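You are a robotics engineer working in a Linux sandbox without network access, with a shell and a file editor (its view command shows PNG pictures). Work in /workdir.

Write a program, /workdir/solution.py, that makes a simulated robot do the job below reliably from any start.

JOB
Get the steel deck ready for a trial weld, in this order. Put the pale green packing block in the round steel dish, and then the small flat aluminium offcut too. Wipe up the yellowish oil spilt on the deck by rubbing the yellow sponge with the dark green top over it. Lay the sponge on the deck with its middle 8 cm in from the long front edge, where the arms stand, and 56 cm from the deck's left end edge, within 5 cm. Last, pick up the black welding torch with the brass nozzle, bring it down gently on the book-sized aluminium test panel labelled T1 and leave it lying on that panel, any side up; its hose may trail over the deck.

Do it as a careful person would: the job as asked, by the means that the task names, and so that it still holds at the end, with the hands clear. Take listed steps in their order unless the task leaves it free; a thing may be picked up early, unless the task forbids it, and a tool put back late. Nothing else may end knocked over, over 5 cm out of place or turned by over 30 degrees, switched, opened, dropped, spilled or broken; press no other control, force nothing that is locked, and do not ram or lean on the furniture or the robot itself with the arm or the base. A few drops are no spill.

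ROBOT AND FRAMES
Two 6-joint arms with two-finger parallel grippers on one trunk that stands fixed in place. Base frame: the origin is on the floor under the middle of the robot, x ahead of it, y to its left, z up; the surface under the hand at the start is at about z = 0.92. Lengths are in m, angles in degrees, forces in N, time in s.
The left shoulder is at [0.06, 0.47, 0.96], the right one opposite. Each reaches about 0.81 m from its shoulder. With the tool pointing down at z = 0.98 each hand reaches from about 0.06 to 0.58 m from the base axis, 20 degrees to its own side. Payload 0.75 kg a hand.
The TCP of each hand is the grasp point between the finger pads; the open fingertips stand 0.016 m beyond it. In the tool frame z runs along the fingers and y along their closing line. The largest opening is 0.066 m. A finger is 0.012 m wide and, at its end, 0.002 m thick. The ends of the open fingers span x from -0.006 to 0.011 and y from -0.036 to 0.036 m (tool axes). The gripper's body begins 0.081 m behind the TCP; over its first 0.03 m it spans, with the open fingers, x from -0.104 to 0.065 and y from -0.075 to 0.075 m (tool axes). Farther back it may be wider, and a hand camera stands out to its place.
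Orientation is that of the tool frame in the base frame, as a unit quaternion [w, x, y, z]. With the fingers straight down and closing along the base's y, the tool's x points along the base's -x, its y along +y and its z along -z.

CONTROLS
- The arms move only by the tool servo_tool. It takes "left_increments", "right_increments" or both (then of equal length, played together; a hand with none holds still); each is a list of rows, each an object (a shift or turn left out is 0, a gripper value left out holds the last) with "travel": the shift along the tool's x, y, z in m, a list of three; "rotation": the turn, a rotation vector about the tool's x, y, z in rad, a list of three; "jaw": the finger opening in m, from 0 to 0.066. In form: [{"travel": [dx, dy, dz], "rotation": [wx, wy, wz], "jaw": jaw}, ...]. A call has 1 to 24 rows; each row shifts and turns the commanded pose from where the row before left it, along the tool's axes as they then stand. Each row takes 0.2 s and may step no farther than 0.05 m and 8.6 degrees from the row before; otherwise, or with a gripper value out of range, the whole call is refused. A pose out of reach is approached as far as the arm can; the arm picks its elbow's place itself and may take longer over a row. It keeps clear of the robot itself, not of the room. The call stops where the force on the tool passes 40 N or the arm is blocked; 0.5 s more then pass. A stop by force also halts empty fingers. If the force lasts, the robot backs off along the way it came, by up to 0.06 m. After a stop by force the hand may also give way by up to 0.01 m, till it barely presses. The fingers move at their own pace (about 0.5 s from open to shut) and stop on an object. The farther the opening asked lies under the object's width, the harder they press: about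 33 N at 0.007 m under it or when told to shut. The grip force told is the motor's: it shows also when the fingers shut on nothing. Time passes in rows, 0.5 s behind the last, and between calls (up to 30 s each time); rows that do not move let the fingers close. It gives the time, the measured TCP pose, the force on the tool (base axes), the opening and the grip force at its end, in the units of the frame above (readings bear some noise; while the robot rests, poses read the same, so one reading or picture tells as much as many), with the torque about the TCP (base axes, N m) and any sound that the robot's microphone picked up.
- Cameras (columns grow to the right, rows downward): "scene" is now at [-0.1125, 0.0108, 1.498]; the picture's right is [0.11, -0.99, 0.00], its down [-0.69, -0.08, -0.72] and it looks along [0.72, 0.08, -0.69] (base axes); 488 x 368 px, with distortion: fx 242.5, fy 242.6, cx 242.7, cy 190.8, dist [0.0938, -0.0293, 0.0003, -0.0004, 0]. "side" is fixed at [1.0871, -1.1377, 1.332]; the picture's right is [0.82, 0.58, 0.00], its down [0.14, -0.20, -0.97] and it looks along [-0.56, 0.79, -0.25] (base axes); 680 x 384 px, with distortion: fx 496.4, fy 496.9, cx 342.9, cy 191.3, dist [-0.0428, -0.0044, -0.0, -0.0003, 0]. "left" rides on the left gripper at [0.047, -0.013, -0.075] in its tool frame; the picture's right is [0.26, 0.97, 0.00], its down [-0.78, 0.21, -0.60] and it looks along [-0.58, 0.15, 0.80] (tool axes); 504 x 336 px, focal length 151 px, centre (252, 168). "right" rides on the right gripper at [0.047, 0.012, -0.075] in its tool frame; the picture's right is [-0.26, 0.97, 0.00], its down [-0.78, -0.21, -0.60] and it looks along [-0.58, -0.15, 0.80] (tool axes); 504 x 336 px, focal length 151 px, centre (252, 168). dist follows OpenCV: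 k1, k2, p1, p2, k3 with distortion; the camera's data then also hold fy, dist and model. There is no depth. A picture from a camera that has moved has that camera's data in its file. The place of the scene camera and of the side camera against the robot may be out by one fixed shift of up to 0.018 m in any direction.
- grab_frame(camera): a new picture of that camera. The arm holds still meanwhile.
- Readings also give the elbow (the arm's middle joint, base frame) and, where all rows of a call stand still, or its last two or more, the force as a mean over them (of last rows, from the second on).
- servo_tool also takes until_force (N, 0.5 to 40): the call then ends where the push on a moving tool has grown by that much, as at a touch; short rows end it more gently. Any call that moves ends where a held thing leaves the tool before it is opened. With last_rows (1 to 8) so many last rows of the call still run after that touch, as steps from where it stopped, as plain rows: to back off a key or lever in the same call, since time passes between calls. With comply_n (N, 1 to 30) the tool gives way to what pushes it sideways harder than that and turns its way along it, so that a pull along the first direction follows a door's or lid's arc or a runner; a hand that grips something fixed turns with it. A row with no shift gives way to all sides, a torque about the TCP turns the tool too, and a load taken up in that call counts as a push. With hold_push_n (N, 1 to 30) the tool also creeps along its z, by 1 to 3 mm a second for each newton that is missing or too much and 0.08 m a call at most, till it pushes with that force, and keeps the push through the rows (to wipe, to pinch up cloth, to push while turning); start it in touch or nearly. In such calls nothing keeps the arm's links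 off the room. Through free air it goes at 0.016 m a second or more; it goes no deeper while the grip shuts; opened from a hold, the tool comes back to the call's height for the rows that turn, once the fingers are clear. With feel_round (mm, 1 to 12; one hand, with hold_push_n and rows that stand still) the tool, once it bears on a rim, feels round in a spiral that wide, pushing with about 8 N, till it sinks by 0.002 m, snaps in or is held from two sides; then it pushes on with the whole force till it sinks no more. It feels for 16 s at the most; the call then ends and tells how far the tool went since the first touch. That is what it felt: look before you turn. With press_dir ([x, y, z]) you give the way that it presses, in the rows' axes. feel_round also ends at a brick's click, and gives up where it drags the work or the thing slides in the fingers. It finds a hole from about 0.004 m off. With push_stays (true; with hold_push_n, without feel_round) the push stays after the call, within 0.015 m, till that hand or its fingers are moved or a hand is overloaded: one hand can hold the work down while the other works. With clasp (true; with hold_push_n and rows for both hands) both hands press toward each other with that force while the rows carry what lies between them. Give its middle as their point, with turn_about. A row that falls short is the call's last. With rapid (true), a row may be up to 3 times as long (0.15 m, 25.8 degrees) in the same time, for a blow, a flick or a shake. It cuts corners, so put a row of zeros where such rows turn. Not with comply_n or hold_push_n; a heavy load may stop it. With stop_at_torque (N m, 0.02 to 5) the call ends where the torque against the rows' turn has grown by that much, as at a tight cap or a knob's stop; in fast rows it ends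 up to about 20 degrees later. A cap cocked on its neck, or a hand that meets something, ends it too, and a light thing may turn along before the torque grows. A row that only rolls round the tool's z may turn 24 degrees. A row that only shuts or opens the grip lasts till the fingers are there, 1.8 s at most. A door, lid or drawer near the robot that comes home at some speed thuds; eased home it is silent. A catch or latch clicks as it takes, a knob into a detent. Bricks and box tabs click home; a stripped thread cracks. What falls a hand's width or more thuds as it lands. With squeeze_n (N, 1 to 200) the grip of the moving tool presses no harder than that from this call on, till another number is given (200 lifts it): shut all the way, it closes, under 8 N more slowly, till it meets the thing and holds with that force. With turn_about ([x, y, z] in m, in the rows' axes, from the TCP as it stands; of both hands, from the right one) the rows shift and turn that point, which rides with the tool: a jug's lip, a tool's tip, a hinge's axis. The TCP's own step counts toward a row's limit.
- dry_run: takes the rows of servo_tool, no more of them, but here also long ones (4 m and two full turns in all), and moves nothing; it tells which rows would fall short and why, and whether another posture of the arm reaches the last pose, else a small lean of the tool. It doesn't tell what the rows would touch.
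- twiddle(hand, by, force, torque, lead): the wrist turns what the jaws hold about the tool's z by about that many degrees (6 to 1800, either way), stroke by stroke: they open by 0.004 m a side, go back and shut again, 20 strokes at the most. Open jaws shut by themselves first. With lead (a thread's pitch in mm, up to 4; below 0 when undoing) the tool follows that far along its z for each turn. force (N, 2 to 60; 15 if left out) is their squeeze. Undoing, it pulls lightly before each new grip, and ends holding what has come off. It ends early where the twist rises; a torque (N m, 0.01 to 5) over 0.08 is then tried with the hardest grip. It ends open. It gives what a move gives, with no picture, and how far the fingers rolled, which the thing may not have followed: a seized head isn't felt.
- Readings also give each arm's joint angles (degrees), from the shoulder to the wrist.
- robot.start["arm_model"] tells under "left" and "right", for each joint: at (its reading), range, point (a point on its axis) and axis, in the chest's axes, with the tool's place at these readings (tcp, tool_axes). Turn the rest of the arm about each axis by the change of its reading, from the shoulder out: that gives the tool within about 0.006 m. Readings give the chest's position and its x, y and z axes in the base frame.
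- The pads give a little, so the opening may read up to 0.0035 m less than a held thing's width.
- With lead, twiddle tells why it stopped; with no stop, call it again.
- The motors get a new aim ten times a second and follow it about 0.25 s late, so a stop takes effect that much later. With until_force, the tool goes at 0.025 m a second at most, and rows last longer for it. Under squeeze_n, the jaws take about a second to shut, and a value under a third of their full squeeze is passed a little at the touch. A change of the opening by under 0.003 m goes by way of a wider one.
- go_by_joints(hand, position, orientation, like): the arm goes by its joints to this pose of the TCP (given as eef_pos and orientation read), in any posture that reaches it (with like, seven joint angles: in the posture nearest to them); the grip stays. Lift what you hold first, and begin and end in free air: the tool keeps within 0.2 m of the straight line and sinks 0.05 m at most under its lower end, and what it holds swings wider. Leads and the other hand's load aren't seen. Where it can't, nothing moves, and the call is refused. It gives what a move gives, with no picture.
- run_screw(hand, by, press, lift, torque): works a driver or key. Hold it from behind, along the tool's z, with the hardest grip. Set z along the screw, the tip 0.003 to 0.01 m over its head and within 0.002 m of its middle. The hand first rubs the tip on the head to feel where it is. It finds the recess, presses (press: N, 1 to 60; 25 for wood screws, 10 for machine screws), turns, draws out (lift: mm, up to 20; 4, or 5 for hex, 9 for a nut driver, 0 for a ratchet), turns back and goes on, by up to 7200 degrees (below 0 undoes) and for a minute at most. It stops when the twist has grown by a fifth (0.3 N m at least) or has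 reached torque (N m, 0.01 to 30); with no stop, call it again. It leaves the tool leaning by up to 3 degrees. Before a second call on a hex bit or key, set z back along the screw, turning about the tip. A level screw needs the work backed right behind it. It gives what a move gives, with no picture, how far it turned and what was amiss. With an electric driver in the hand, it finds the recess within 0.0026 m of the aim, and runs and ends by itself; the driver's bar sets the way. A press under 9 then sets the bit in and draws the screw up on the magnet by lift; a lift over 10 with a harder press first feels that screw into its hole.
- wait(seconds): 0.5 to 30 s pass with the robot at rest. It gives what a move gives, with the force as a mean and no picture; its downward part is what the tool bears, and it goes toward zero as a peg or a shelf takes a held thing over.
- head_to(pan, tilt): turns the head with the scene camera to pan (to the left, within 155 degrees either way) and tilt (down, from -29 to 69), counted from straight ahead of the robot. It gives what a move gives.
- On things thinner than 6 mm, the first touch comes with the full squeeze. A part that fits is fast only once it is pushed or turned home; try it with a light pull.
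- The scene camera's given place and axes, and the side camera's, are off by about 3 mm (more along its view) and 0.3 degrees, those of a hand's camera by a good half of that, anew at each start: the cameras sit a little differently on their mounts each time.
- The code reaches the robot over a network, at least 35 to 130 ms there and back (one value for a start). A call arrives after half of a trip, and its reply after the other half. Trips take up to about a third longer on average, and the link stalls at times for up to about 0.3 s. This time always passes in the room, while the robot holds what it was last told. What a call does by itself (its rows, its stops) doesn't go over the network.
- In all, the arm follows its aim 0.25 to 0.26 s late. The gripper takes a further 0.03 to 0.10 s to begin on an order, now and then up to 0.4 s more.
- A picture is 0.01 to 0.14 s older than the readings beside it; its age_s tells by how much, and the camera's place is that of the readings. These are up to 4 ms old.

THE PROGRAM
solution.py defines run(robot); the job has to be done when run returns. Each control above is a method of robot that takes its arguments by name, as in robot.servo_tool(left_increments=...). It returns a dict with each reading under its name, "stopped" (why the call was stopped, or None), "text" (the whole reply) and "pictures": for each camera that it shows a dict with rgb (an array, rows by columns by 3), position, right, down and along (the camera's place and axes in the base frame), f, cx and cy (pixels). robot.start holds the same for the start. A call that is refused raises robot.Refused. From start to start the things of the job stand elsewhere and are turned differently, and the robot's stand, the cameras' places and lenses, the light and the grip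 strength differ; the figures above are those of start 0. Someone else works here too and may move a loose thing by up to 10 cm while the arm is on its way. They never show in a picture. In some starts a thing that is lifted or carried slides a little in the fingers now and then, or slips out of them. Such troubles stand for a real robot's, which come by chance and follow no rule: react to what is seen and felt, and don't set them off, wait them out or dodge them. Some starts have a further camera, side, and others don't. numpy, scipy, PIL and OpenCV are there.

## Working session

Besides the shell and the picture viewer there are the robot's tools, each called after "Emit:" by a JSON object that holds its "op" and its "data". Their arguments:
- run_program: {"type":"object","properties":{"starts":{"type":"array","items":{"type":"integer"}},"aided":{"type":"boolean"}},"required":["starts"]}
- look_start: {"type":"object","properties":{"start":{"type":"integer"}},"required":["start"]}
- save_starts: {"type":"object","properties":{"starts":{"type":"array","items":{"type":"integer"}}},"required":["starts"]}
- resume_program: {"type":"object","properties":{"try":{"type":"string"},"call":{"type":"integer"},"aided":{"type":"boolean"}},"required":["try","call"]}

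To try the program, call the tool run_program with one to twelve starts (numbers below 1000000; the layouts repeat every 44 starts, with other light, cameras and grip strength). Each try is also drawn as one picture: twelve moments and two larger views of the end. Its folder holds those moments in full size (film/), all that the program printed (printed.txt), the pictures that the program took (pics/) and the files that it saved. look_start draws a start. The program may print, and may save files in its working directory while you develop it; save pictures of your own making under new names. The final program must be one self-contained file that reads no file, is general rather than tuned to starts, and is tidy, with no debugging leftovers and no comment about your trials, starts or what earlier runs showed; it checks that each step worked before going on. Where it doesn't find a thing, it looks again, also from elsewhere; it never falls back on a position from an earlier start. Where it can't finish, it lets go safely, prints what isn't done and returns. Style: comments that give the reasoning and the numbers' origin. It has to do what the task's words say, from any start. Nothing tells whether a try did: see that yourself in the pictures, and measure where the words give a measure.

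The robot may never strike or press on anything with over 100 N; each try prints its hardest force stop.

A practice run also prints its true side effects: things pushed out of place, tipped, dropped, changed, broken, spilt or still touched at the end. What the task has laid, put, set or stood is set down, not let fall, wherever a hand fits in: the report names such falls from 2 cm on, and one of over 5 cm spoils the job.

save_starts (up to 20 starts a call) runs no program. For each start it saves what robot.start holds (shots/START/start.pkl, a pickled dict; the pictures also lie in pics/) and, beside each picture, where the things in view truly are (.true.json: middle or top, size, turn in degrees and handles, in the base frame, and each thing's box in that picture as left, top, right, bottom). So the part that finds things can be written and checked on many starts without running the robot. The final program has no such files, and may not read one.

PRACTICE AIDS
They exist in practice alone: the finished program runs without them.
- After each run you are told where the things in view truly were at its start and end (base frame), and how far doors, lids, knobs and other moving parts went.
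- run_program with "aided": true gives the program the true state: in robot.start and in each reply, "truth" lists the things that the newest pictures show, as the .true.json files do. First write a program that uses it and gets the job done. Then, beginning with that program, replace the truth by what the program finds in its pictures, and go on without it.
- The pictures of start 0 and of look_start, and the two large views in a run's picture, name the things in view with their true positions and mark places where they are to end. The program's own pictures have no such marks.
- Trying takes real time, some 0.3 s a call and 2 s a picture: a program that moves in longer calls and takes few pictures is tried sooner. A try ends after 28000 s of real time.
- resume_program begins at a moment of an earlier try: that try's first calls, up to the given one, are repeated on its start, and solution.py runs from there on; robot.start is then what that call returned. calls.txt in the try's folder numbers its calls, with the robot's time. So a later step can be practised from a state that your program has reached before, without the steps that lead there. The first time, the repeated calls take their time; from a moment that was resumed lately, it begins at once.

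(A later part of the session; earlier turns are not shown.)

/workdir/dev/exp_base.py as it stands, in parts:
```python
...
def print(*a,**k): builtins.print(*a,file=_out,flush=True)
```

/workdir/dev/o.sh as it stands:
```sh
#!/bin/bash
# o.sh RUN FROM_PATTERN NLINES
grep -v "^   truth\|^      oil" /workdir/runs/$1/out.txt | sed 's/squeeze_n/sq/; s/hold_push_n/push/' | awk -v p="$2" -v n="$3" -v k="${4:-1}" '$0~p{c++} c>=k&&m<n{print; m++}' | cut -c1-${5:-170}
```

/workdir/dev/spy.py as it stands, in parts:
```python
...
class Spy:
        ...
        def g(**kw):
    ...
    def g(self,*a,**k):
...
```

View /workdir/runs/018_start104/film.png

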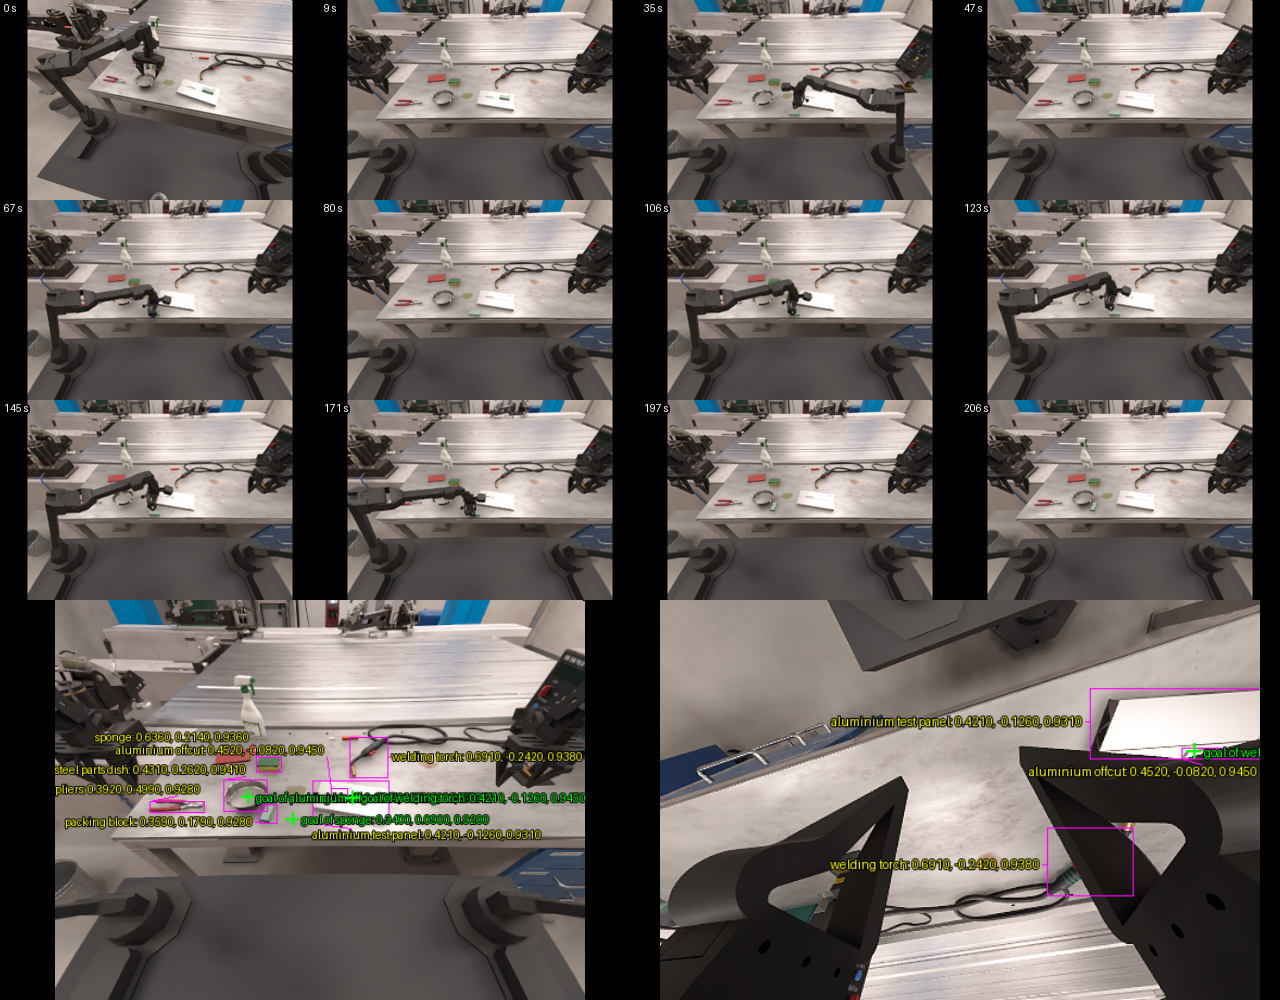

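```bash
cd /workdir; dev/o.sh 018_start104 "> close_in left" 75 4 220; grep "^   truth" runs/018_start104/out.txt | cut -c1-120; cat runs/018_start104/printed.txt | head -5; grep -h "left the tool" runs/018_*/out.txt | cut -c1-160
```

```text
> close_in left G(block left p20 r0 o0) -1.657
  #122 160.8 l2  [0.3034, 0.0514, 0.9843] d[1, 1, -1] t[0.2, 0.3] F[2, -1, 6] e87 j13,63 w=0.0655 g=0.1 
> sight left block
  #123 PIC 15 left sight:block
      find_block 0.97 P(0.302,0.033,0.920,89 w40) [ 1.  -1.4] 1.8
      find_block 0.64 P(0.302,0.033,0.942,89 w40) [ 0.3 -1.9] 23.0
< sight P(0.302,0.033,0.920,89 w40)
  #124 162.2 l3  [0.3014, 0.0381, 0.9599] d[0, 5, -6] t[0.9, 0.7] F[-8, 13, -1] e86 j13,60 w=0.0655 g=0.0 
  #125 162.9 l1  [0.3025, 0.0333, 0.9604] d[0, 4, -7] t[0.5, 0.4] F[-9, 15, -3] e85 j13,60 w=0.0655 g=0.1 
  #126 163.7 l1  [0.3035, 0.0317, 0.9543] d[1, 2, -1] t[0.4, 0.1] F[2, -2, 5] e86 j13,59 w=0.0655 g=0.1 
  #127 164.4 l1  [0.3038, 0.0313, 0.9487] d[1, 2, 0] t[0.4, 0.1] F[1, -2, 6] e86 j13,58 w=0.0655 g=0.1 
  #128 165.2 l1  [0.3034, 0.0315, 0.9438] d[1, 2, -1] t[0.4, 0.1] F[2, -1, 6] e87 j13,57 w=0.0655 g=0.1 
  #129 166.0 l1  [0.3035, 0.0313, 0.9404] d[1, 2, -1] t[0.3, 0.2] F[3, -1, 10] e88 j14,57 w=0.0655 g=0.1 
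  #130 166.7 l1  [0.3038, 0.0311, 0.9403] d[1, 2, 3] t[0.1, 0.2] F[5, -3, 18] e88 j14,56 w=0.0659 g=0.0 
  #131 167.5 l1  [0.3037, 0.0312, 0.9403] d[1, 2, -1] t[0.1, 0.2] F[5, -3, 12] e88 j14,56 w=0.0659 g=0.4 
  #132 170.7 l1 {'sq': 8} [0.2993, 0.0301, 0.9398] d[-3, 1, -1] t[0.2, 0.6] F[-4, 5, 7] e88 j14,56 w=0.0389 g=8.9 
  #133 171.4 l1  [0.2993, 0.0301, 0.9398] d[-3, 1, -1] t[0.2, 0.6] F[-4, 4, 7] e88 j14,56 w=0.0389 g=8.3 
< take (G(block left p20 r0 o0),4.857)
> carry G(block left p20 r0 o0) P(0.413,0.291,0.934,-20 w40)
  #134 173.4 l7  [0.3013, 0.0308, 0.9808] d[-1, 1, -29] t[2.8, 1.5] F[0, -2, -10] e80 j12,68 w=0.0389 g=8.7 
  #135 174.5 l3  [0.3024, 0.0297, 1.0095] d[0, 0, -29] t[2.8, 1.5] F[0, -2, -9] e75 j12,73 w=0.0389 g=8.2 
  #136 178.3 l19  [0.3784, 0.2109, 1.0103] d[-35, -80, -7] t[-4.6, 5.0] F[-8, 8, -6] e102 j1,60 w=0.0274 g=0.1 stopped in row 15 (left hand): the held thing left the tool; the commanded pose is now the measured one
<! carry the left hand lost its grip
<! put_in_dish the left hand lost its grip
> let_go
  #137 180.3 l1 {'sq': 200} [0.3783, 0.2107, 1.0103] d[0, 0, 0] t[-0.0, 0.0] F[0, 1, 0] e102 j1,60 w=0.0655 g=0.1 
  #138 181.8 l5  [0.3783, 0.2092, 1.045] d[0, -2, -9] t[0.8, 1.1] F[-2, 2, -8] e96 j1,69 w=0.0655 g=0.0 
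  #139 182.6 l1  [0.3786, 0.2094, 1.0535] d[0, -2, -10] t[0.8, 1.2] F[-1, 3, -9] e94 j1,70 w=0.0655 g=0.0 
  #140 183.6 l1  [0.3784, 0.2088, 1.0543] d[0, -2, -9] t[0.7, 1.2] F[-2, 0, -8] e94 j1,71 w=0.0394 g=0.1 
  #141 184.5 l2  [0.3734, 0.2127, 1.0789] d[1, -4, -13] t[0.9, 1.7] F[2, -2, -8] e90 j1,76 w=0.0655 g=0.1 
> put_in_dish block
> survey panel dish block
  #142 186.5 l7  [0.2738, 0.4672, 1.1425] d[4, -3, -7] t[-0.6, 1.5] F[2, -1, -8] e98 j1,108 w=0.0655 g=0.1 
  #143 187.2 l0 {'position': [0.27, 0.47, 1.15]} [0.2734, 0.4705, 1.1428] d[3, 1, -7] t[-0.2, 1.6] F[4, 1, -4] e98 j0,108 w=0.0655 g=0.0 
  #145 PIC 16 scene survey:panel
   known panelP(0.424,-0.124,0.920,78 w150) dishP(0.430,0.268,0.920,0) spongeP(0.643,0.224,0.920,89 w60) torchP(0.759,-0.259,0.920,-48 w36) nozzleP(0.603,-0.147,0.920,-2 w22) blockP(0.363,0.186,0.920,170 w40) corner P(0.
> take block .
<! take the block is out of reach
<! put_in_dish the block is out of reach
> let_go
> put_in_dish block
> survey panel dish block
  #147 PIC 17 scene survey:panel
   known panelP(0.424,-0.124,0.920,78 w150) dishP(0.430,0.268,0.920,0) spongeP(0.643,0.224,0.920,89 w60) torchP(0.758,-0.258,0.920,-48 w36) nozzleP(0.602,-0.147,0.920,-1 w22) blockP(0.363,0.186,0.920,-9 w40) corner P(0.2
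> take block .
<! take the block is out of reach
<! put_in_dish the block is out of reach
> let_go
> put_in_dish block
> survey panel dish block
  #149 PIC 18 scene survey:panel
   known panelP(0.424,-0.124,0.920,78 w150) dishP(0.430,0.268,0.920,0) spongeP(0.643,0.224,0.920,89 w60) torchP(0.758,-0.258,0.920,-48 w36) nozzleP(0.602,-0.147,0.920,-2 w22) blockP(0.363,0.186,0.920,-10 w40) corner P(0.
> take block .
<! take the block is out of reach
<! put_in_dish the block is out of reach
> let_go
> put_in_dish block
> survey panel dish block
  #151 PIC 19 scene survey:panel
   known panelP(0.424,-0.124,0.920,78 w150) dishP(0.430,0.268,0.920,0) spongeP(0.643,0.224,0.920,89 w60) torchP(0.758,-0.259,0.920,-48 w36) nozzleP(0.602,-0.147,0.920,-2 w22) blockP(0.363,0.187,0.920,171 w40) corner P(0.
> take block .
<! take the block is out of reach
<! put_in_dish the block is out of reach
> let_go
> put_in_dish block
> survey panel dish block
  #153 PIC 20 scene survey:panel
   known panelP(0.424,-0.124,0.920,78 w150) dishP(0.430,0.268,0.920,0) spongeP(0.643,0.224,0.920,89 w60) torchP(0.758,-0.259,0.920,-48 w36) nozzleP(0.602,-0.147,0.920,-2 w22) blockP(0.363,0.187,0.920,-9 w40) corner P(0.2
> take block .
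<! take the block is out of reach
<! put_in_dish the block is out of reach
> let_go
> let_go
calls 153 pics 21 cpu 35.712
   truth packing block[0.428, -0.189, 0.95]77.0 steel parts dish[0.431, 0.262, 0.941]-106.0 aluminium offcut[0.453, -0.0
   truth packing block[0.3, 0.029, 0.928]87.0 steel parts dish[0.431, 0.262, 0.941]-106.0 aluminium offcut[0.452, -0.082
   truth packing block[0.3, 0.029, 0.928]87.0 steel parts dish[0.431, 0.262, 0.941]-106.0 aluminium offcut[0.452, -0.082
   truth packing block[0.3, 0.029, 0.928]87.0 steel parts dish[0.431, 0.262, 0.941]-106.0 aluminium offcut[0.452, -0.082
   truth packing block[0.3, 0.029, 0.928]87.0 steel parts dish[0.431, 0.262, 0.941]-106.0 aluminium offcut[0.452, -0.082
   truth packing block[0.359, 0.179, 0.928]171.0 steel parts dish[0.431, 0.262, 0.941]-106.0 aluminium offcut[0.452, -0.
   truth packing block[0.359, 0.179, 0.928]171.0 steel parts dish[0.431, 0.262, 0.941]-106.0 aluminium offcut[0.452, -0.
   truth packing block[0.359, 0.179, 0.928]171.0 steel parts dish[0.431, 0.262, 0.941]-106.0 aluminium offcut[0.452, -0.
   truth packing block[0.359, 0.179, 0.928]171.0 steel parts dish[0.431, 0.262, 0.941]-106.0 aluminium offcut[0.452, -0.
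   truth packing block[0.359, 0.179, 0.928]171.0 steel parts dish[0.431, 0.262, 0.941]-106.0 aluminium offcut[0.452, -0.
Trying again: the right hand lost its grip
Trying again: the fingers have a poor hold of the block
Trying again: the fingers have a poor hold of the block
Trying again: the fingers have a poor hold of the block
Trying again: the left hand lost its grip
  #27 35.3 r17  [0.3101, 0.0302, 0.9887] d[-1, -3, -8] t[-0.8, 0.4] F[0, 2, 0] e62 j10,72 w=0.0277 g=0.1 stopped in row 17 (right hand): the held thing left the
  #136 178.3 l19  [0.3784, 0.2109, 1.0103] d[-35, -80, -7] t[-4.6, 5.0] F[-8, 8, -6] e102 j1,60 w=0.0274 g=0.1 stopped in row 15 (left hand): the held thing lef
  #123 163.8 l1 {'squeeze_n': 200} [0.5299, 0.1432, 0.9583] d[-2, 1, -6] t[0.0, 0.4] F[9, -3, 2] e67 j49,70 w=0.0501 g=3.3 stopped in row 1 (left hand): the hel
  #125 165.8 l1  [0.5313, 0.142, 0.9617] d[0, 0, -3] t[0.1, 0.2] F[8, -3, 3] e67 j49,70 w=0.0399 g=6.0 stopped in row 1 (left hand): the held thing left the too
  #126 167.4 l1  [0.532, 0.1415, 0.9623] d[0, 0, -2] t[-0.1, 0.0] F[-8, 3, 0] e67 j49,70 w=0.0479 g=3.3 stopped in row 1 (left hand): the held thing left the to
  #127 168.3 l1  [0.5317, 0.1416, 0.9623] d[0, 0, -2] t[0.0, 0.1] F[4, 0, 1] e67 j49,70 w=0.0386 g=8.5 stopped in row 1 (left hand): the held thing left the too
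  #128 169.3 l1  [0.5315, 0.1411, 0.9629] d[0, -1, -2] t[-0.2, 0.1] F[6, -2, 1] e67 j49,70 w=0.0347 g=7.7 stopped in row 1 (left hand): the held thing left the 
  #130 171.7 l3  [0.5317, 0.1413, 0.9736] d[0, -1, -13] t[0.1, 0.4] F[12, -4, 3] e64 j48,72 w=0.0374 g=6.4 stopped in row 3 (left hand): the held thing left the
  #131 172.8 l2  [0.5316, 0.1417, 0.9731] d[0, 0, -13] t[0.3, 0.5] F[6, -2, 2] e64 j48,72 w=0.0372 g=6.7 stopped in row 2 (left hand): the held thing left the t
  #132 173.8 l2  [0.5313, 0.1418, 0.9733] d[0, 0, -13] t[0.3, 0.6] F[5, -2, 2] e64 j48,72 w=0.0372 g=6.6 stopped in row 2 (left hand): the held thing left the t
  #133 174.8 l2  [0.5312, 0.1417, 0.9734] d[0, 0, -13] t[0.3, 0.7] F[6, -2, 2] e64 j48,72 w=0.037 g=6.3 stopped in row 2 (left hand): the held thing left the to
  #134 176.7 l2  [0.5314, 0.142, 0.9734] d[0, 0, -13] t[0.3, 0.6] F[6, -3, 1] e64 j48,72 w=0.0391 g=5.2 stopped in row 2 (left hand): the held thing left the to
  #135 177.7 l2  [0.531, 0.1421, 0.9758] d[0, 0, -9] t[0.2, 0.2] F[11, -4, 3] e64 j48,73 w=0.0391 g=6.1 stopped in row 2 (left hand): the held thing left the to
  #136 178.9 l1  [0.5303, 0.142, 0.978] d[-1, 0, -7] t[0.1, 0.3] F[9, -3, 3] e64 j48,73 w=0.037 g=6.3 stopped in row 1 (left hand): the held thing left the tool
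  #137 180.2 l1  [0.5301, 0.1425, 0.9781] d[-1, 1, -6] t[0.3, 0.3] F[4, -2, 2] e63 j47,74 w=0.0368 g=6.5 stopped in row 1 (left hand): the held thing left the t
  #324 528.4 l1 {'squeeze_n': 200} [0.4697, 0.1057, 0.9575] d[-2, -1, -5] t[0.1, 0.0] F[-5, 7, 1] e66 j-46,78 w=0.0374 g=7.4 stopped in row 1 (left hand): the h
  #192 255.4 l1 {'squeeze_n': 200} [0.5421, 0.2093, 0.9405] d[0, 1, -3] t[0.2, 0.5] F[0, 1, 0] e70 j31,70 w=0.0395 g=6.8 stopped in row 1 (left hand): the held 
  #193 256.3 l1 {'squeeze_n': 200} [0.542, 0.209, 0.9408] d[0, 0, -3] t[0.2, 0.4] F[-8, 2, 0] e70 j31,70 w=0.0392 g=7.1 stopped in row 1 (left hand): the held t
  #194 257.3 l1 {'squeeze_n': 200} [0.5425, 0.2087, 0.9412] d[1, 0, -2] t[0.2, 0.2] F[-2, 0, 0] e70 j31,69 w=0.0389 g=9.7 stopped in row 1 (left hand): the held
  #195 258.2 l1 {'squeeze_n': 200} [0.542, 0.2087, 0.9411] d[0, 0, -2] t[0.2, 0.4] F[1, 1, 1] e70 j31,70 w=0.04 g=6.5 stopped in row 1 (left hand): the held thi
  #196 259.3 l1 {'squeeze_n': 200} [0.542, 0.2082, 0.9416] d[0, 0, -2] t[0.1, 0.4] F[3, -1, 1] e70 j31,70 w=0.04 g=7.0 stopped in row 1 (left hand): the held th
  #197 260.3 l1  [0.5421, 0.2084, 0.9416] d[0, 0, 0] t[0.0, 0.0] F[0, 1, 0] e69 j31,70 w=0.0391 g=6.4 stopped in row 1 (left hand): the held thing left the tool
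  #199 262.5 l8  [0.5383, 0.2093, 0.948] d[7, -2, -64] t[0.4, 1.0] F[6, -1, 3] e69 j31,72 w=0.0367 g=7.5 stopped in row 4 (left hand): the held thing left the t
  #200 263.6 l7  [0.5359, 0.2103, 0.9492] d[4, -1, -63] t[0.7, 1.6] F[-5, 2, -1] e68 j30,73 w=0.037 g=7.5 stopped in row 3 (left hand): the held thing left the 
  #201 264.6 l7  [0.5372, 0.2096, 0.9491] d[6, -2, -63] t[0.4, 1.3] F[10, -3, 3] e68 j31,72 w=0.0393 g=6.6 stopped in row 3 (left hand): the held thing left the
  #202 265.5 l7  [0.5375, 0.2099, 0.9504] d[6, -1, -62] t[0.6, 1.2] F[8, -2, 3] e68 j30,72 w=0.0395 g=6.2 stopped in row 2 (left hand): the held thing left the 
  #203 266.6 l7  [0.5361, 0.2099, 0.9509] d[4, -1, -61] t[0.7, 1.6] F[2, 0, 2] e68 j30,73 w=0.0396 g=6.6 stopped in row 3 (left hand): the held thing left the t
  #204 267.5 l7  [0.536, 0.21, 0.9518] d[11, -3, -61] t[0.0, 0.0] F[7, -2, 2] e68 j30,73 w=0.0386 g=7.3 stopped in row 3 (left hand): the held thing left the to
  #205 268.5 l7  [0.5359, 0.2096, 0.9516] d[11, -4, -61] t[-0.1, 0.0] F[13, -4, 5] e68 j30,73 w=0.0323 g=9.1 stopped in row 2 (left hand): the held thing left t
  #206 269.4 l7  [0.5351, 0.2102, 0.9514] d[10, -3, -61] t[0.1, 0.3] F[5, -3, 3] e68 j30,74 w=0.0374 g=6.9 stopped in row 3 (left hand): the held thing left the
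  #207 270.4 l7  [0.5347, 0.2109, 0.9514] d[10, -2, -61] t[0.3, 0.3] F[8, -3, 2] e68 j30,74 w=0.0398 g=6.4 stopped in row 2 (left hand): the held thing left the
  #208 271.4 l7  [0.5322, 0.2113, 0.9526] d[7, -2, -60] t[0.4, 1.0] F[0, 0, 2] e68 j30,75 w=0.0384 g=9.6 stopped in row 3 (left hand): the held thing left the t
  #209 272.4 l7  [0.5319, 0.2117, 0.953] d[11, -3, -59] t[0.3, 0.2] F[9, -3, 3] e67 j30,75 w=0.0392 g=6.9 stopped in row 3 (left hand): the held thing left the 
  #210 273.4 l7  [0.5304, 0.2126, 0.9527] d[10, -2, -60] t[0.4, 0.5] F[-2, 1, 1] e68 j30,75 w=0.0393 g=6.6 stopped in row 2 (left hand): the held thing left the
  #211 274.3 l7  [0.5304, 0.2121, 0.953] d[10, -3, -59] t[0.3, 0.4] F[10, -4, 3] e68 j30,75 w=0.0396 g=6.5 stopped in row 2 (left hand): the held thing left the
  #212 275.6 l7  [0.5269, 0.213, 0.9567] d[6, -2, -56] t[0.6, 1.4] F[13, -4, 5] e67 j30,77 w=0.0391 g=6.5 stopped in row 4 (left hand): the held thing left the 
  #213 276.5 l6  [0.5266, 0.2134, 0.9564] d[6, -1, -56] t[0.8, 1.6] F[4, -1, 1] e67 j30,77 w=0.0323 g=9.3 stopped in row 2 (left hand): the held thing left the 
  #214 277.5 l6  [0.525, 0.2141, 0.9565] d[11, -3, -56] t[0.2, 0.3] F[-3, 1, 0] e67 j29,78 w=0.0374 g=7.2 stopped in row 3 (left hand): the held thing left the 
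  #215 278.4 l6  [0.5246, 0.2139, 0.9569] d[11, -3, -56] t[0.2, 0.4] F[5, -2, 1] e67 j30,78 w=0.0398 g=5.8 stopped in row 2 (left hand): the held thing left the
  #216 279.8 l6  [0.5202, 0.2154, 0.9685] d[6, -2, -44] t[0.4, 1.2] F[8, -2, 6] e66 j29,80 w=0.037 g=7.4 stopped in row 5 (left hand): the held thing left the t
  #217 280.8 l5  [0.5197, 0.2158, 0.968] d[6, -1, -44] t[0.7, 1.2] F[6, -2, 1] e66 j29,80 w=0.0368 g=8.0 stopped in row 3 (left hand): the held thing left the t
  #218 281.9 l5  [0.5182, 0.2166, 0.9706] d[4, -1, -42] t[0.8, 1.7] F[12, -3, 7] e65 j29,81 w=0.037 g=7.6 stopped in row 3 (left hand): the held thing left the 
  #219 282.9 l5  [0.5178, 0.2171, 0.9698] d[11, -3, -43] t[0.2, 0.0] F[0, 0, 1] e65 j29,81 w=0.0395 g=6.1 stopped in row 3 (left hand): the held thing left the 
  #220 283.8 l5  [0.5176, 0.2176, 0.9696] d[11, -2, -43] t[0.3, 0.1] F[3, -1, 1] e65 j29,82 w=0.0395 g=6.6 stopped in row 2 (left hand): the held thing left the
  #221 284.8 l5  [0.5171, 0.2176, 0.9698] d[10, -2, -43] t[0.3, 0.3] F[3, -1, 2] e65 j29,82 w=0.04 g=5.9 stopped in row 3 (left hand): the held thing left the t
  #222 285.8 l5  [0.5167, 0.2181, 0.9695] d[10, -2, -43] t[0.6, 0.4] F[4, -2, 2] e65 j29,82 w=0.0396 g=6.0 stopped in row 3 (left hand): the held thing left the
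  #223 287.0 l5  [0.5136, 0.2185, 0.972] d[7, -1, -40] t[0.6, 1.1] F[13, -6, 6] e65 j29,83 w=0.0372 g=7.5 stopped in row 4 (left hand): the held thing left the 
  #224 288.0 l15  [0.512, 0.2154, 0.9682] d[44, 205, -52] t[-2.7, 28.1] F[-18, 6, -5] e66 j28,82 w=0.0396 g=5.8 stopped in row 2 (left hand): the held thing lef
  #225 289.3 l15  [0.5071, 0.1898, 0.969] d[39, 179, -51] t[-3.0, 25.0] F[-22, 9, -5] e69 j28,75 w=0.0384 g=9.5 stopped in row 4 (left hand): the held thing lef
  #226 290.4 l13  [0.5066, 0.1763, 0.9618] d[39, 166, -59] t[-3.2, 23.3] F[-14, 6, -7] e71 j28,71 w=0.0389 g=6.7 stopped in row 3 (left hand): the held thing le
  #227 291.4 l13  [0.5079, 0.1739, 0.9621] d[40, 163, -58] t[-3.3, 22.8] F[-3, 1, -3] e71 j28,71 w=0.0393 g=6.4 stopped in row 3 (left hand): the held thing lef
  #228 293.5 l12  [0.4872, 0.0933, 0.9784] d[19, 83, -42] t[-1.8, 12.7] F[-2, 2, 0] e72 j16,57 w=0.0393 g=6.1 stopped in row 8 (left hand): the held thing left 
  #229 294.5 l3  [0.4874, 0.0934, 0.9811] d[0, 0, -23] t[-0.0, 0.1] F[10, -6, 6] e72 j16,57 w=0.0392 g=6.5 stopped in row 3 (left hand): the held thing left the
  #230 295.5 l3  [0.4874, 0.0934, 0.9814] d[0, 0, -23] t[0.0, 0.3] F[7, -6, 5] e72 j16,57 w=0.0351 g=10.4 stopped in row 3 (left hand): the held thing left the 
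  #231 296.4 l3  [0.487, 0.0935, 0.9828] d[0, 0, -22] t[0.1, 0.4] F[3, -2, 3] e71 j16,58 w=0.0382 g=9.4 stopped in row 2 (left hand): the held thing left the to
  #232 297.3 l3  [0.4885, 0.0934, 0.9842] d[1, 0, -20] t[0.1, -0.0] F[9, -7, 4] e71 j16,58 w=0.0392 g=6.0 stopped in row 2 (left hand): the held thing left the 
  #233 298.3 l3  [0.4882, 0.0933, 0.9855] d[1, 0, -19] t[0.1, 0.2] F[10, -8, 6] e71 j16,58 w=0.0398 g=6.0 stopped in row 3 (left hand): the held thing left the 
  #234 299.3 l2  [0.4881, 0.0932, 0.9878] d[0, 0, -17] t[-0.0, -0.1] F[11, -7, 5] e70 j16,59 w=0.0398 g=6.3 stopped in row 2 (left hand): the held thing left th
  #235 300.4 l2  [0.488, 0.0936, 0.9891] d[0, 0, -15] t[0.3, 0.1] F[10, -6, 5] e70 j16,59 w=0.0392 g=6.7 stopped in row 2 (left hand): the held thing left the t
  #236 301.7 l2  [0.4864, 0.0937, 0.9948] d[-2, 0, -10] t[0.5, 0.6] F[-7, 4, -3] e69 j16,61 w=0.04 g=6.3 stopped in row 2 (left hand): the held thing left the t
  #237 302.7 l1  [0.4871, 0.094, 0.9961] d[-1, 1, -8] t[0.4, 0.5] F[2, 0, 1] e69 j15,61 w=0.0396 g=6.4 stopped in row 1 (left hand): the held thing left the too
  #238 303.9 l1  [0.4863, 0.0945, 0.996] d[-2, 1, -8] t[0.7, 0.8] F[-5, 5, -3] e69 j15,62 w=0.037 g=7.6 stopped in row 1 (left hand): the held thing left the to
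  #239 304.8 l1  [0.4866, 0.0944, 0.9996] d[0, 0, -5] t[0.0, 0.0] F[8, -6, 6] e68 j15,62 w=0.0367 g=7.4 stopped in row 1 (left hand): the held thing left the to
  #240 306.0 l1  [0.4868, 0.0943, 0.9994] d[1, 0, -5] t[-0.0, -0.2] F[-3, 2, -2] e68 j15,62 w=0.037 g=7.0 stopped in row 1 (left hand): the held thing left the 
  #241 307.1 l1  [0.4857, 0.0945, 1.0007] d[-1, 0, -4] t[0.1, 0.2] F[9, -8, 5] e68 j15,63 w=0.037 g=7.5 stopped in row 1 (left hand): the held thing left the to
  #242 308.0 l1  [0.4852, 0.0948, 1.0004] d[-1, 0, -4] t[0.3, 0.2] F[2, -1, 1] e68 j15,63 w=0.0392 g=6.1 stopped in row 1 (left hand): the held thing left the t
  #243 308.9 l1  [0.4854, 0.0949, 1.0007] d[-1, 0, -4] t[0.3, 0.4] F[-7, 5, -4] e68 j15,63 w=0.0393 g=6.7 stopped in row 1 (left hand): the held thing left the 
  #244 310.2 l12  [0.4868, 0.0805, 0.9996] d[3, 88, 43] t[-1.2, 11.3] F[-5, 2, -5] e68 j13,59 w=0.0367 g=6.7 stopped in row 4 (left hand): the held thing left t
  #245 311.3 l10  [0.4871, 0.072, 0.9988] d[3, 79, 42] t[-1.5, 9.9] F[3, -4, 0] e68 j11,57 w=0.0368 g=7.1 stopped in row 3 (left hand): the held thing left the 
  #246 312.5 l10  [0.4856, 0.0646, 0.9987] d[2, 72, 42] t[-1.3, 8.5] F[-5, 2, -2] e68 j9,56 w=0.037 g=6.8 stopped in row 4 (left hand): the held thing left the 
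  #247 313.4 l9  [0.4849, 0.0631, 0.9989] d[1, 71, 42] t[-1.6, 8.6] F[0, -1, 0] e68 j10,56 w=0.0392 g=6.3 stopped in row 2 (left hand): the held thing left the 
  #248 314.4 l9  [0.4855, 0.0615, 0.9959] d[2, 69, 39] t[-1.3, 8.3] F[1, -1, -2] e68 j9,55 w=0.0392 g=7.0 stopped in row 3 (left hand): the held thing left the 
  #249 315.3 l1  [0.4852, 0.062, 0.9894] d[0, 1, 5] t[-0.1, 0.2] F[-12, 10, -7] e69 j9,54 w=0.0392 g=5.9 stopped in row 1 (left hand): the held thing left the t
  #250 316.3 l1  [0.4857, 0.0622, 0.9904] d[0, 1, 6] t[-0.1, -0.1] F[-7, 6, -4] e69 j9,54 w=0.0393 g=6.3 stopped in row 1 (left hand): the held thing left the t
  #251 317.3 l1  [0.4849, 0.0613, 0.9904] d[-1, 0, 6] t[-0.3, 0.0] F[-10, 10, -6] e69 j9,54 w=0.0375 g=11.6 stopped in row 1 (left hand): the held thing left th
  #252 318.2 l1  [0.4867, 0.0609, 0.9907] d[1, -1, 7] t[-0.5, -0.4] F[2, -2, 1] e69 j9,54 w=0.0391 g=6.2 stopped in row 1 (left hand): the held thing left the t
  #253 319.2 l1  [0.4851, 0.0621, 0.9892] d[0, 1, 5] t[-0.1, 0.1] F[-12, 10, -6] e69 j9,54 w=0.0344 g=8.3 stopped in row 1 (left hand): the held thing left the 
  #254 320.2 l1  [0.485, 0.0617, 0.9871] d[0, 0, 10] t[-0.2, -0.1] F[-13, 12, -1] e69 j9,53 w=0.0371 g=6.6 stopped in row 1 (left hand): the held thing left the
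  #255 321.8 l1  [0.486, 0.0612, 0.9851] d[1, -1, 8] t[-0.4, -0.4] F[-9, 6, 0] e70 j9,52 w=0.0375 g=7.1 stopped in row 1 (left hand): the held thing left the to
  #256 322.8 l1  [0.4853, 0.0617, 0.983] d[0, 0, 6] t[-0.3, -0.3] F[-10, 8, 0] e70 j9,52 w=0.0393 g=6.4 stopped in row 1 (left hand): the held thing left the to
  #257 323.7 l1  [0.485, 0.0622, 0.9827] d[0, 0, 6] t[-0.1, -0.2] F[-8, 7, 0] e70 j9,52 w=0.037 g=7.0 stopped in row 1 (left hand): the held thing left the tool
  #258 324.9 l1  [0.4854, 0.0621, 0.9825] d[0, 0, 5] t[-0.1, -0.3] F[-7, 7, 0] e70 j9,52 w=0.0391 g=6.1 stopped in row 1 (left hand): the held thing left the to
  #259 325.8 l1  [0.4853, 0.0629, 0.9806] d[0, 1, 10] t[0.1, 0.0] F[-12, 10, -1] e71 j9,52 w=0.0372 g=6.8 stopped in row 1 (left hand): the held thing left the 
  #260 326.7 l1  [0.4856, 0.0629, 0.9789] d[0, 1, 8] t[0.1, -0.0] F[-12, 11, -1] e71 j9,52 w=0.0365 g=7.3 stopped in row 1 (left hand): the held thing left the 
  #261 327.6 l1  [0.4871, 0.0613, 0.9801] d[2, -1, 10] t[-0.6, -0.6] F[5, -4, 1] e71 j9,51 w=0.0365 g=6.9 stopped in row 1 (left hand): the held thing left the 
  #262 328.8 l1  [0.4858, 0.0629, 0.977] d[0, 1, 6] t[-0.1, -0.2] F[-10, 9, 0] e71 j9,51 w=0.0367 g=7.5 stopped in row 1 (left hand): the held thing left the to
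  #263 329.9 l1  [0.4864, 0.0617, 0.9781] d[1, 0, 8] t[-0.5, -0.5] F[-6, 5, 1] e71 j10,51 w=0.0367 g=7.0 stopped in row 1 (left hand): the held thing left the t
  #264 331.0 l1  [0.4866, 0.0622, 0.9723] d[0, 1, 6] t[-0.0, -0.2] F[-12, 11, 0] e72 j9,49 w=0.0365 g=7.6 stopped in row 1 (left hand): the held thing left the 
  #265 332.1 l1  [0.4867, 0.0616, 0.9729] d[0, 0, 7] t[-0.2, -0.3] F[-6, 5, 0] e72 j10,49 w=0.0367 g=7.4 stopped in row 1 (left hand): the held thing left the t
  #266 333.2 l1  [0.487, 0.0614, 0.9725] d[1, 0, 6] t[-0.2, -0.4] F[-6, 5, 1] e72 j10,49 w=0.0367 g=7.5 stopped in row 1 (left hand): the held thing left the to
  #267 334.3 l1  [0.4861, 0.0621, 0.9708] d[0, 0, 5] t[-0.2, -0.3] F[-8, 7, 0] e73 j10,49 w=0.0367 g=6.7 stopped in row 1 (left hand): the held thing left the t
  #268 335.5 l1  [0.4865, 0.0616, 0.9712] d[0, 0, 5] t[-0.4, -0.3] F[-6, 4, 0] e73 j10,49 w=0.0365 g=6.7 stopped in row 1 (left hand): the held thing left the t
  #269 336.5 l1  [0.4859, 0.0626, 0.9652] d[-1, 1, 6] t[0.1, -0.1] F[-11, 12, 0] e74 j10,48 w=0.0365 g=7.4 stopped in row 1 (left hand): the held thing left the
  #270 337.6 l1  [0.4868, 0.0613, 0.9664] d[0, 0, 7] t[-0.2, -0.4] F[-3, 3, 0] e74 j10,47 w=0.0365 g=7.2 stopped in row 1 (left hand): the held thing left the t
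  #271 338.6 l1  [0.4867, 0.0617, 0.9652] d[0, 0, 6] t[-0.2, -0.4] F[-4, 4, 1] e74 j10,47 w=0.0365 g=6.8 stopped in row 1 (left hand): the held thing left the t
  #272 339.5 l1  [0.4857, 0.062, 0.9649] d[-1, 0, 6] t[-0.1, -0.1] F[-4, 3, 0] e74 j10,47 w=0.0365 g=7.1 stopped in row 1 (left hand): the held thing left the t
  #273 340.6 l1  [0.4859, 0.0619, 0.9651] d[-1, 0, 6] t[-0.1, -0.2] F[-2, 1, 1] e74 j10,47 w=0.0367 g=6.7 stopped in row 1 (left hand): the held thing left the 
  #274 341.6 l1  [0.4855, 0.0621, 0.9604] d[0, 0, 7] t[-0.0, 0.1] F[-9, 8, 0] e75 j10,46 w=0.0367 g=7.3 stopped in row 1 (left hand): the held thing left the to
  #275 342.8 l1  [0.4873, 0.0608, 0.9619] d[1, -1, 9] t[-0.6, -0.6] F[-2, 2, 0] e75 j10,45 w=0.0365 g=6.7 stopped in row 1 (left hand): the held thing left the 
  #276 343.7 l1  [0.4865, 0.0617, 0.9603] d[1, 0, 7] t[-0.4, -0.3] F[-6, 5, 1] e75 j10,46 w=0.0365 g=6.5 stopped in row 1 (left hand): the held thing left the t
  #277 344.6 l1  [0.4872, 0.0611, 0.9607] d[1, -1, 8] t[-0.6, -0.5] F[-2, 2, 1] e75 j10,45 w=0.0365 g=6.5 stopped in row 1 (left hand): the held thing left the 
  #278 345.6 l1  [0.4864, 0.0619, 0.9589] d[1, 0, 6] t[-0.4, -0.3] F[-3, 2, 0] e75 j10,45 w=0.0396 g=5.6 stopped in row 1 (left hand): the held thing left the t
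  #279 346.6 l1  [0.4875, 0.0612, 0.9594] d[1, -1, 8] t[-0.3, -0.4] F[1, -2, 0] e76 j10,45 w=0.0384 g=8.6 stopped in row 1 (left hand): the held thing left the 
  #280 348.0 l1  [0.4862, 0.0611, 0.9579] d[0, -1, 6] t[-0.3, -0.1] F[-5, 5, 0] e76 j11,45 w=0.0398 g=6.2 stopped in row 1 (left hand): the held thing left the 
  #281 349.1 l1  [0.4864, 0.0612, 0.9569] d[0, -1, 5] t[-0.4, -0.2] F[-2, 2, 1] e76 j11,44 w=0.0365 g=7.0 stopped in row 1 (left hand): the held thing left the 
  #282 350.0 l1  [0.4865, 0.0611, 0.957] d[0, -1, 6] t[-0.4, -0.3] F[1, 0, 0] e76 j11,44 w=0.0396 g=6.5 stopped in row 1 (left hand): the held thing left the to
  #283 351.0 l1  [0.4861, 0.0614, 0.9567] d[0, 0, 5] t[-0.3, -0.2] F[-6, 6, 0] e76 j11,44 w=0.0364 g=6.7 stopped in row 1 (left hand): the held thing left the t
  #200 261.4 l3 {'hold_push_n': 3} [0.4638, -0.0091, 0.9487] d[0, -24, -2] t[-0.2, 1.0] F[-8, 8, -1] e78 j11,28 w=0.0365 g=3.6 stopped in row 3 (left hand): the
  #204 267.6 l8 {'hold_push_n': 3} [0.4158, 0.0073, 0.942] d[-35, -24, -1] t[-0.7, 0.9] F[3, 3, 2] e92 j10,20 w=0.0344 g=3.0 stopped in row 8 (left hand): the h
  #251 326.2 r1 {'squeeze_n': 200} [0.2936, -0.0708, 0.9536] d[-1, -1, 0] t[-0.1, 0.1] F[-1, -2, 0] e112 j-2,29 w=0.037 g=5.9 stopped in row 1 (right hand): the
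  #255 330.6 r2  [0.2947, -0.0709, 0.978] d[0, -1, -15] t[-1.2, 0.6] F[4, 5, 5] e108 j-2,36 w=0.0355 g=1.9 stopped in row 2 (right hand): the held thing left th
  #291 373.6 r1 {'squeeze_n': 200} [0.2894, -0.0531, 0.9518] d[1, 0, 1] t[0.1, -0.4] F[-1, -3, 1] e110 j-13,30 w=0.0399 g=5.1 stopped in row 1 (right hand): the
  #296 378.8 r3  [0.2905, -0.0419, 0.9825] d[0, -24, -5] t[-1.3, -0.3] F[6, 16, 0] e103 j-9,37 w=0.0342 g=0.0 stopped in row 3 (right hand): the held thing left
  #326 413.4 r1 {'squeeze_n': 200} [0.2848, -0.0414, 0.9526] d[-2, -2, -3] t[-0.6, 0.3] F[-2, -3, 1] e107 j-10,32 w=0.0399 g=5.3 stopped in row 1 (right hand): 
  #327 414.4 r1 {'squeeze_n': 200} [0.2849, -0.0408, 0.9537] d[-2, -1, -2] t[-0.5, 0.2] F[0, -2, 1] e107 j-10,32 w=0.0443 g=2.7 stopped in row 1 (right hand): t
  #328 415.4 r1 {'squeeze_n': 200} [0.285, -0.0407, 0.954] d[-1, -1, -2] t[-0.4, 0.2] F[-2, -4, -2] e107 j-10,32 w=0.0374 g=6.0 stopped in row 1 (right hand): t
  #191 253.3 l1 {'squeeze_n': 200} [0.5299, 0.064, 0.9465] d[0, 2, -8] t[0.7, 0.3] F[11, -6, 4] e72 j38,44 w=0.0381 g=8.0 stopped in row 1 (left hand): the held
  #153 216.9 r1 {'squeeze_n': 200} [0.6198, -0.0306, 0.9478] d[-1, -3, -10] t[-0.8, 0.6] F[8, 5, 2] e52 j25,31 w=0.0399 g=4.7 stopped in row 1 (right hand): the
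  #154 217.8 r1 {'squeeze_n': 200} [0.6197, -0.0301, 0.9482] d[-1, -2, -10] t[-0.8, 0.6] F[2, 1, 1] e52 j25,31 w=0.0353 g=6.1 stopped in row 1 (right hand): the
  #206 279.5 r1  [0.391, -0.0598, 0.9516] d[-1, -1, -5] t[-0.4, 0.2] F[-2, -5, 0] e83 j-33,59 w=0.0372 g=6.7 stopped in row 1 (right hand): the held thing left 
  #208 281.8 r3  [0.3911, -0.0597, 0.9532] d[-1, -1, -29] t[-0.4, 0.2] F[4, 7, 4] e83 j-33,59 w=0.0371 g=6.8 stopped in row 1 (right hand): the held thing left 
  #209 283.1 r3  [0.3907, -0.0596, 0.9593] d[-1, -1, -23] t[-1.0, 0.8] F[5, 9, 5] e81 j-32,61 w=0.0365 g=6.4 stopped in row 3 (right hand): the held thing left 
```

```bash
cd /workdir; cat > dev/t48.py <<'E'
import glob,re,sys
name=sys.argv[2]
for f in sorted(glob.glob(f'/workdir/runs/{sys.argv[1]}/out.txt')):
    L=open(f).read().split('\n');o=[];on=False
    for l in L:
        if l.startswith('> close_in') and f'G({name}' in l: on=True;ws=[];g=re.search(r'G\(\w+ (\w)\w+ (p-?\d+)',l).groups();shut=False;t0=None
        elif on and l.startswith('  #') and ' w=' in l:
            w=float(re.search(r' w=([\d.]+)',l).group(1));gf=float(re.search(r' g=([\d.-]+)',l).group(1));t=float(l.split()[1])
            if 'squeeze_n' in l and not shut: shut=True;t0=t;g0=gf
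            elif 'squeeze_n' in l: o.append(f"{g[0]}{g[1]} g{g0:.0f} {ws[0]*1000:.1f}>{min(ws)*1000:.1f}/{t-t0:.0f}s");on=False;continue
            if shut: ws.append(w)
        elif on and l.startswith('<!'):
            o.append(f"{g[0]}{g[1]} "+(f"g{g0:.0f} {ws[0]*1000:.1f}>{ws[-1]*1000:.1f}/{t-t0:.0f}s " if shut else '')+'**'+l.split()[-3]+l.split()[-1]);on=False
    print(f.split('/')[-2][:3],f.split('start')[-1][:-8],' | '.join(o))
E
python3 dev/t48.py '01[4-8]*' block
```

```text
014 44 rp0 g6 38.5>38.5/14s | lp15 g6 38.9>38.9/15s
014 46 rp35 g7 38.9>27.8/12s **lostgrip | lp5 g8 39.3>39.3/14s
014 47 rp0 g8 39.2>28.3/9s **lostgrip | rp0 g9 39.2>28.3/7s **lostgrip | rp0 **blockmoved | rp0 g8 39.2>39.2/14s | lp20 g4 38.6>26.9/4s **lostgrip | lp15 g7 38.4>38.4/15s
014 48 rp30 g5 38.6>38.4/19s
014 52 rp0 **blockmoved | rp0 g7 39.4>39.4/18s | lp0 g6 38.7>38.4/16s
014 54 rp0 g7 39.2>39.2/17s | lp10 g5 38.5>38.5/15s
014 60 rp0 g7 38.4>20.8/4s **lostgrip | rp0 g7 38.2>35.7/4s **lostgrip | rp0 g6 38.6>38.4/17s | lp15 g7 31.3>19.5/2s **lostgrip | lp15 g6 31.9>18.7/2s **lostgrip | lp15 g6 22.3>21.6/2s | lp15 g5 17.4>15.8/2s | lp20 g6 17.4>16.6/3s | lp25 g4 24.4>21.8/3s | lp30 g6 10.3>0.0/2s
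014 61 rp30 g8 38.9>38.9/21s
014 67 rp0 g7 38.9>38.9/17s | lp10 g7 38.3>37.0/12s
014 71 rp25 g5 39.2>38.9/18s
014 74 rp25 g6 38.9>38.8/21s
014 87 rp0 g8 39.2>39.2/15s | lp15 g7 38.5>38.1/12s
015 46 
015 52 
015 54 
015 60 
015 67 
015 87 
016 4 
016 48 
016 71 
016 9 
017 104 rp0 g6 38.7>38.7/1s **thedown | rp0 g7 38.5>38.5/1s **thedown | rp5 g5 38.5>38.5/1s **thedown | rp5 g6 38.9>38.9/1s **thedown | rp10 g8 38.3>38.3/1s **thedown | rp10 g8 38.5>38.5/15s | lp15 g5 39.2>38.7/18s
017 105 rp30 g7 39.1>38.8/20s
017 111 rp0 g7 39.1>39.1/16s | lp10 g7 38.5>38.0/13s
017 115 rp25 g8 39.0>38.7/16s
017 118 
017 130 rp0 g6 38.8>38.8/14s | lp10 g7 39.1>36.9/18s
017 131 rp35 g7 39.1>39.1/17s
017 88 rp0 g7 38.9>38.6/15s | lp15 g6 39.1>38.9/18s
017 90 rp35 g5 39.2>28.6/12s **lostgrip | rp35 g8 38.5>38.3/16s
017 91 rp0 **blockmoved | rp0 g7 39.2>39.1/16s | lp20 g6 38.6>38.5/15s
017 96 rp0 g8 39.3>29.5/13s | lp5 g7 39.3>39.1/16s
017 98 rp0 g9 38.9>38.9/17s | lp10 **blockmoved | lp0 g7 38.9>38.6/14s
018 104 rp20 g6 38.5>27.7/8s **lostgrip | lp5 g7 63.4>63.2/1s **ofblock | lp5 g6 64.4>64.4/1s **ofblock | lp5 g7 62.6>62.6/1s **ofblock | lp20 g9 38.9>27.4/8s **lostgrip
018 105 rp30 g7 39.2>38.9/19s
018 118 rp30 g7 39.2>38.9/24s
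018 130 rp5 g6 39.1>38.8/14s | lp5 g6 39.1>38.8/17s
018 56 rp10 g7 39.1>39.1/14s | lp15 g6 37.9>37.8/16s
018 62 rp20 g8 38.9>38.9/17s
018 69 rp35 g8 39.0>38.7/18s
018 75 rp5 g7 39.3>39.1/14s | lp10 g7 39.1>38.9/15s
018 80 rp30 g7 38.3>36.7/22s
018 83 rp10 g8 38.8>38.8/15s | lp20 g6 38.8>38.5/17s
018 91 rp40 g6 39.1>38.8/22s
018 98 rp5 **blockmoved | rp40 g6 38.6>38.6/20s
```

```bash
cd /workdir; python3 dev/t48.py '01[478]*' offcut | grep -v "^... [0-9]* $"; python3 dev/t48.py '01[78]*' sponge; python3 dev/t48.py '018*' torch;  python3 dev/t48.py '018*' nozzle
```

```text
014 44 rp0 g32 22.9>22.9/16s | lp10 g33 22.9>22.9/16s
014 46 rp0 g32 22.8>22.8/21s | lp15 g32 23.0>22.8/16s
014 47 rp0 g33 23.0>22.7/18s | lp20 g33 23.0>22.7/16s
014 48 rp30 **offcutmoved | rp30 g33 22.7>22.7/21s
014 52 rp0 g24 22.9>22.9/16s | lp0 g24 22.9>22.9/18s
014 54 rp0 g29 23.0>23.0/20s | lp10 g29 23.0>23.0/17s
014 61 rp35 g33 22.7>22.7/21s
014 67 rp0 g24 23.1>23.1/19s | lp10 g24 23.1>23.1/16s
014 71 rp25 g33 22.7>22.7/19s
014 74 rp25 g33 23.0>22.8/22s
014 87 rp0 g28 22.7>22.7/17s | lp10 g28 22.7>22.7/15s
017 104 rp25 g33 22.9>22.7/16s | lp5 g33 22.9>22.9/16s
017 105 rp30 g27 23.0>22.8/19s
017 111 rp0 g24 23.0>23.0/17s | lp10 g24 23.0>23.0/15s
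017 115 rp25 g33 22.9>22.7/20s
017 130 rp0 g23 23.2>23.2/16s | lp10 g23 23.2>23.2/18s
017 131 rp0 g34 22.9>22.9/16s | lp10 g32 22.9>22.9/15s
017 88 rp0 g33 23.1>22.9/16s | lp10 g32 22.9>22.9/17s
017 90 rp30 g33 22.9>22.9/21s
017 91 rp0 g28 23.0>23.0/17s | lp20 g28 23.0>23.0/15s
017 96 rp0 g26 23.0>23.0/16s | lp5 g26 23.0>23.0/16s
017 98 rp0 g32 22.8>22.8/18s | lp10 g33 22.8>22.8/17s
018 105 rp30 g27 23.0>23.0/18s
018 118 rp25 g26 23.0>23.0/21s
018 130 rp5 g23 23.2>23.2/15s | lp5 g23 23.2>23.2/16s
018 56 rp15 g32 22.8>22.8/15s | lp10 g33 23.0>23.0/17s
018 62 rp25 g31 22.8>22.8/21s
018 69 rp35 g21 22.9>22.9/22s
018 75 rp5 g24 23.1>23.1/15s | lp5 g25 23.1>23.1/15s
018 80 rp30 g23 23.1>23.1/32s | lp25 g23 23.1>23.1/17s
018 83 rp10 g26 22.7>22.7/18s | lp10 g26 23.1>22.7/15s
018 91 rp5 g28 23.0>23.0/16s | lp20 g28 23.0>23.0/18s
018 98 rp5 g33 22.8>22.8/19s | lp5 g33 22.8>22.8/22s
017 104 lp40 g8 37.3>37.3/1s | lp35 g9 34.9>34.9/15s | lp35 g7 36.7>36.7/1s | lp35 g8 36.0>35.8/20s | lp35 g7 39.1>39.1/1s | lp35 g7 37.1>37.1/1s
017 105 lp50 g8 37.9>37.9/1s
017 111 rp55 g6 37.6>37.6/1s | rp35 g4 49.9>49.9/2s
017 115 lp55 g4 50.2>50.2/1s
017 118 
017 130 lp40 g8 37.2>36.9/64s
017 131 lp40 g7 36.9>36.9/1s | lp35 **theedge | lp35 g8 36.6>36.3/16s
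017 88 lp35 g8 37.6>37.6/1s
017 90 lp55 g6 39.2>39.2/1s | rp35 g6 39.8>39.8/1s
017 91 rp55 g6 39.5>39.5/1s | rp35 g7 37.5>37.5/1s
017 96 lp35 g9 37.9>37.9/1s | lp35 g7 37.4>37.4/2s
017 98 rp55 g9 36.0>35.3/166s | rp35 g6 39.6>39.6/1s | rp35 g7 36.3>36.0/64s
018 104 
018 105 lp45 g3 50.1>50.1/1s
018 118 lp50 **wherewas | lp45 **wherewas | lp45 g7 37.4>37.4/1s
018 130 lp40 g8 37.2>35.3/38s **lostgrip | lp35 g8 36.9>36.5/63s
018 56 lp35 g7 39.5>39.5/1s
018 62 lp40 g9 36.0>36.0/57s | rp35 g8 36.3>35.6/66s
018 69 lp40 g9 36.9>36.4/66s
018 75 lp40 g8 36.3>35.1/56s **lostgrip | rp35 g6 37.0>37.0/1s | rp35 g5 39.9>39.9/1s | rp35 g5 39.9>39.9/1s
018 80 lp50 g7 37.2>36.1/76s
018 83 lp45 g8 38.1>38.1/1s
018 91 rp55 g5 39.9>39.9/1s | rp35 g8 35.3>34.4/65s
018 98 rp55 g7 36.0>35.6/55s
018 104 
018 105 rp15 g27 32.5>32.5/16s
018 118 rp15 g26 32.8>32.8/16s
018 130 rp15 g23 33.4>32.7/18s
018 56 rp15 g33 33.5>32.1/20s
018 62 rp15 g31 32.7>32.3/17s
018 69 rp10 g21 32.5>32.5/16s
018 75 rp15 g25 33.4>32.1/20s
018 80 rp0 g23 33.2>32.6/21s
018 83 rp15 g26 33.9>31.8/16s
018 91 rp10 g28 32.6>32.5/22s
018 98 rp15 g33 32.7>32.0/19s
018 104 
018 105 rp10 g27 19.6>18.3/13s
018 118 rp10 g26 19.8>18.7/15s
018 130 rp20 g23 20.1>20.1/16s
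018 56 rp30 g33 20.4>20.4/16s
018 62 rp10 g31 19.5>19.1/12s
018 69 rp10 g21 19.5>18.2/14s
018 75 rp15 g25 19.9>18.7/13s
018 80 rp10 g23 19.6>18.7/16s
018 83 rp25 g26 19.9>19.9/16s
018 91 rp20 g28 20.0>19.5/16s
018 98 rp15 g33 20.1>18.8/15s
```

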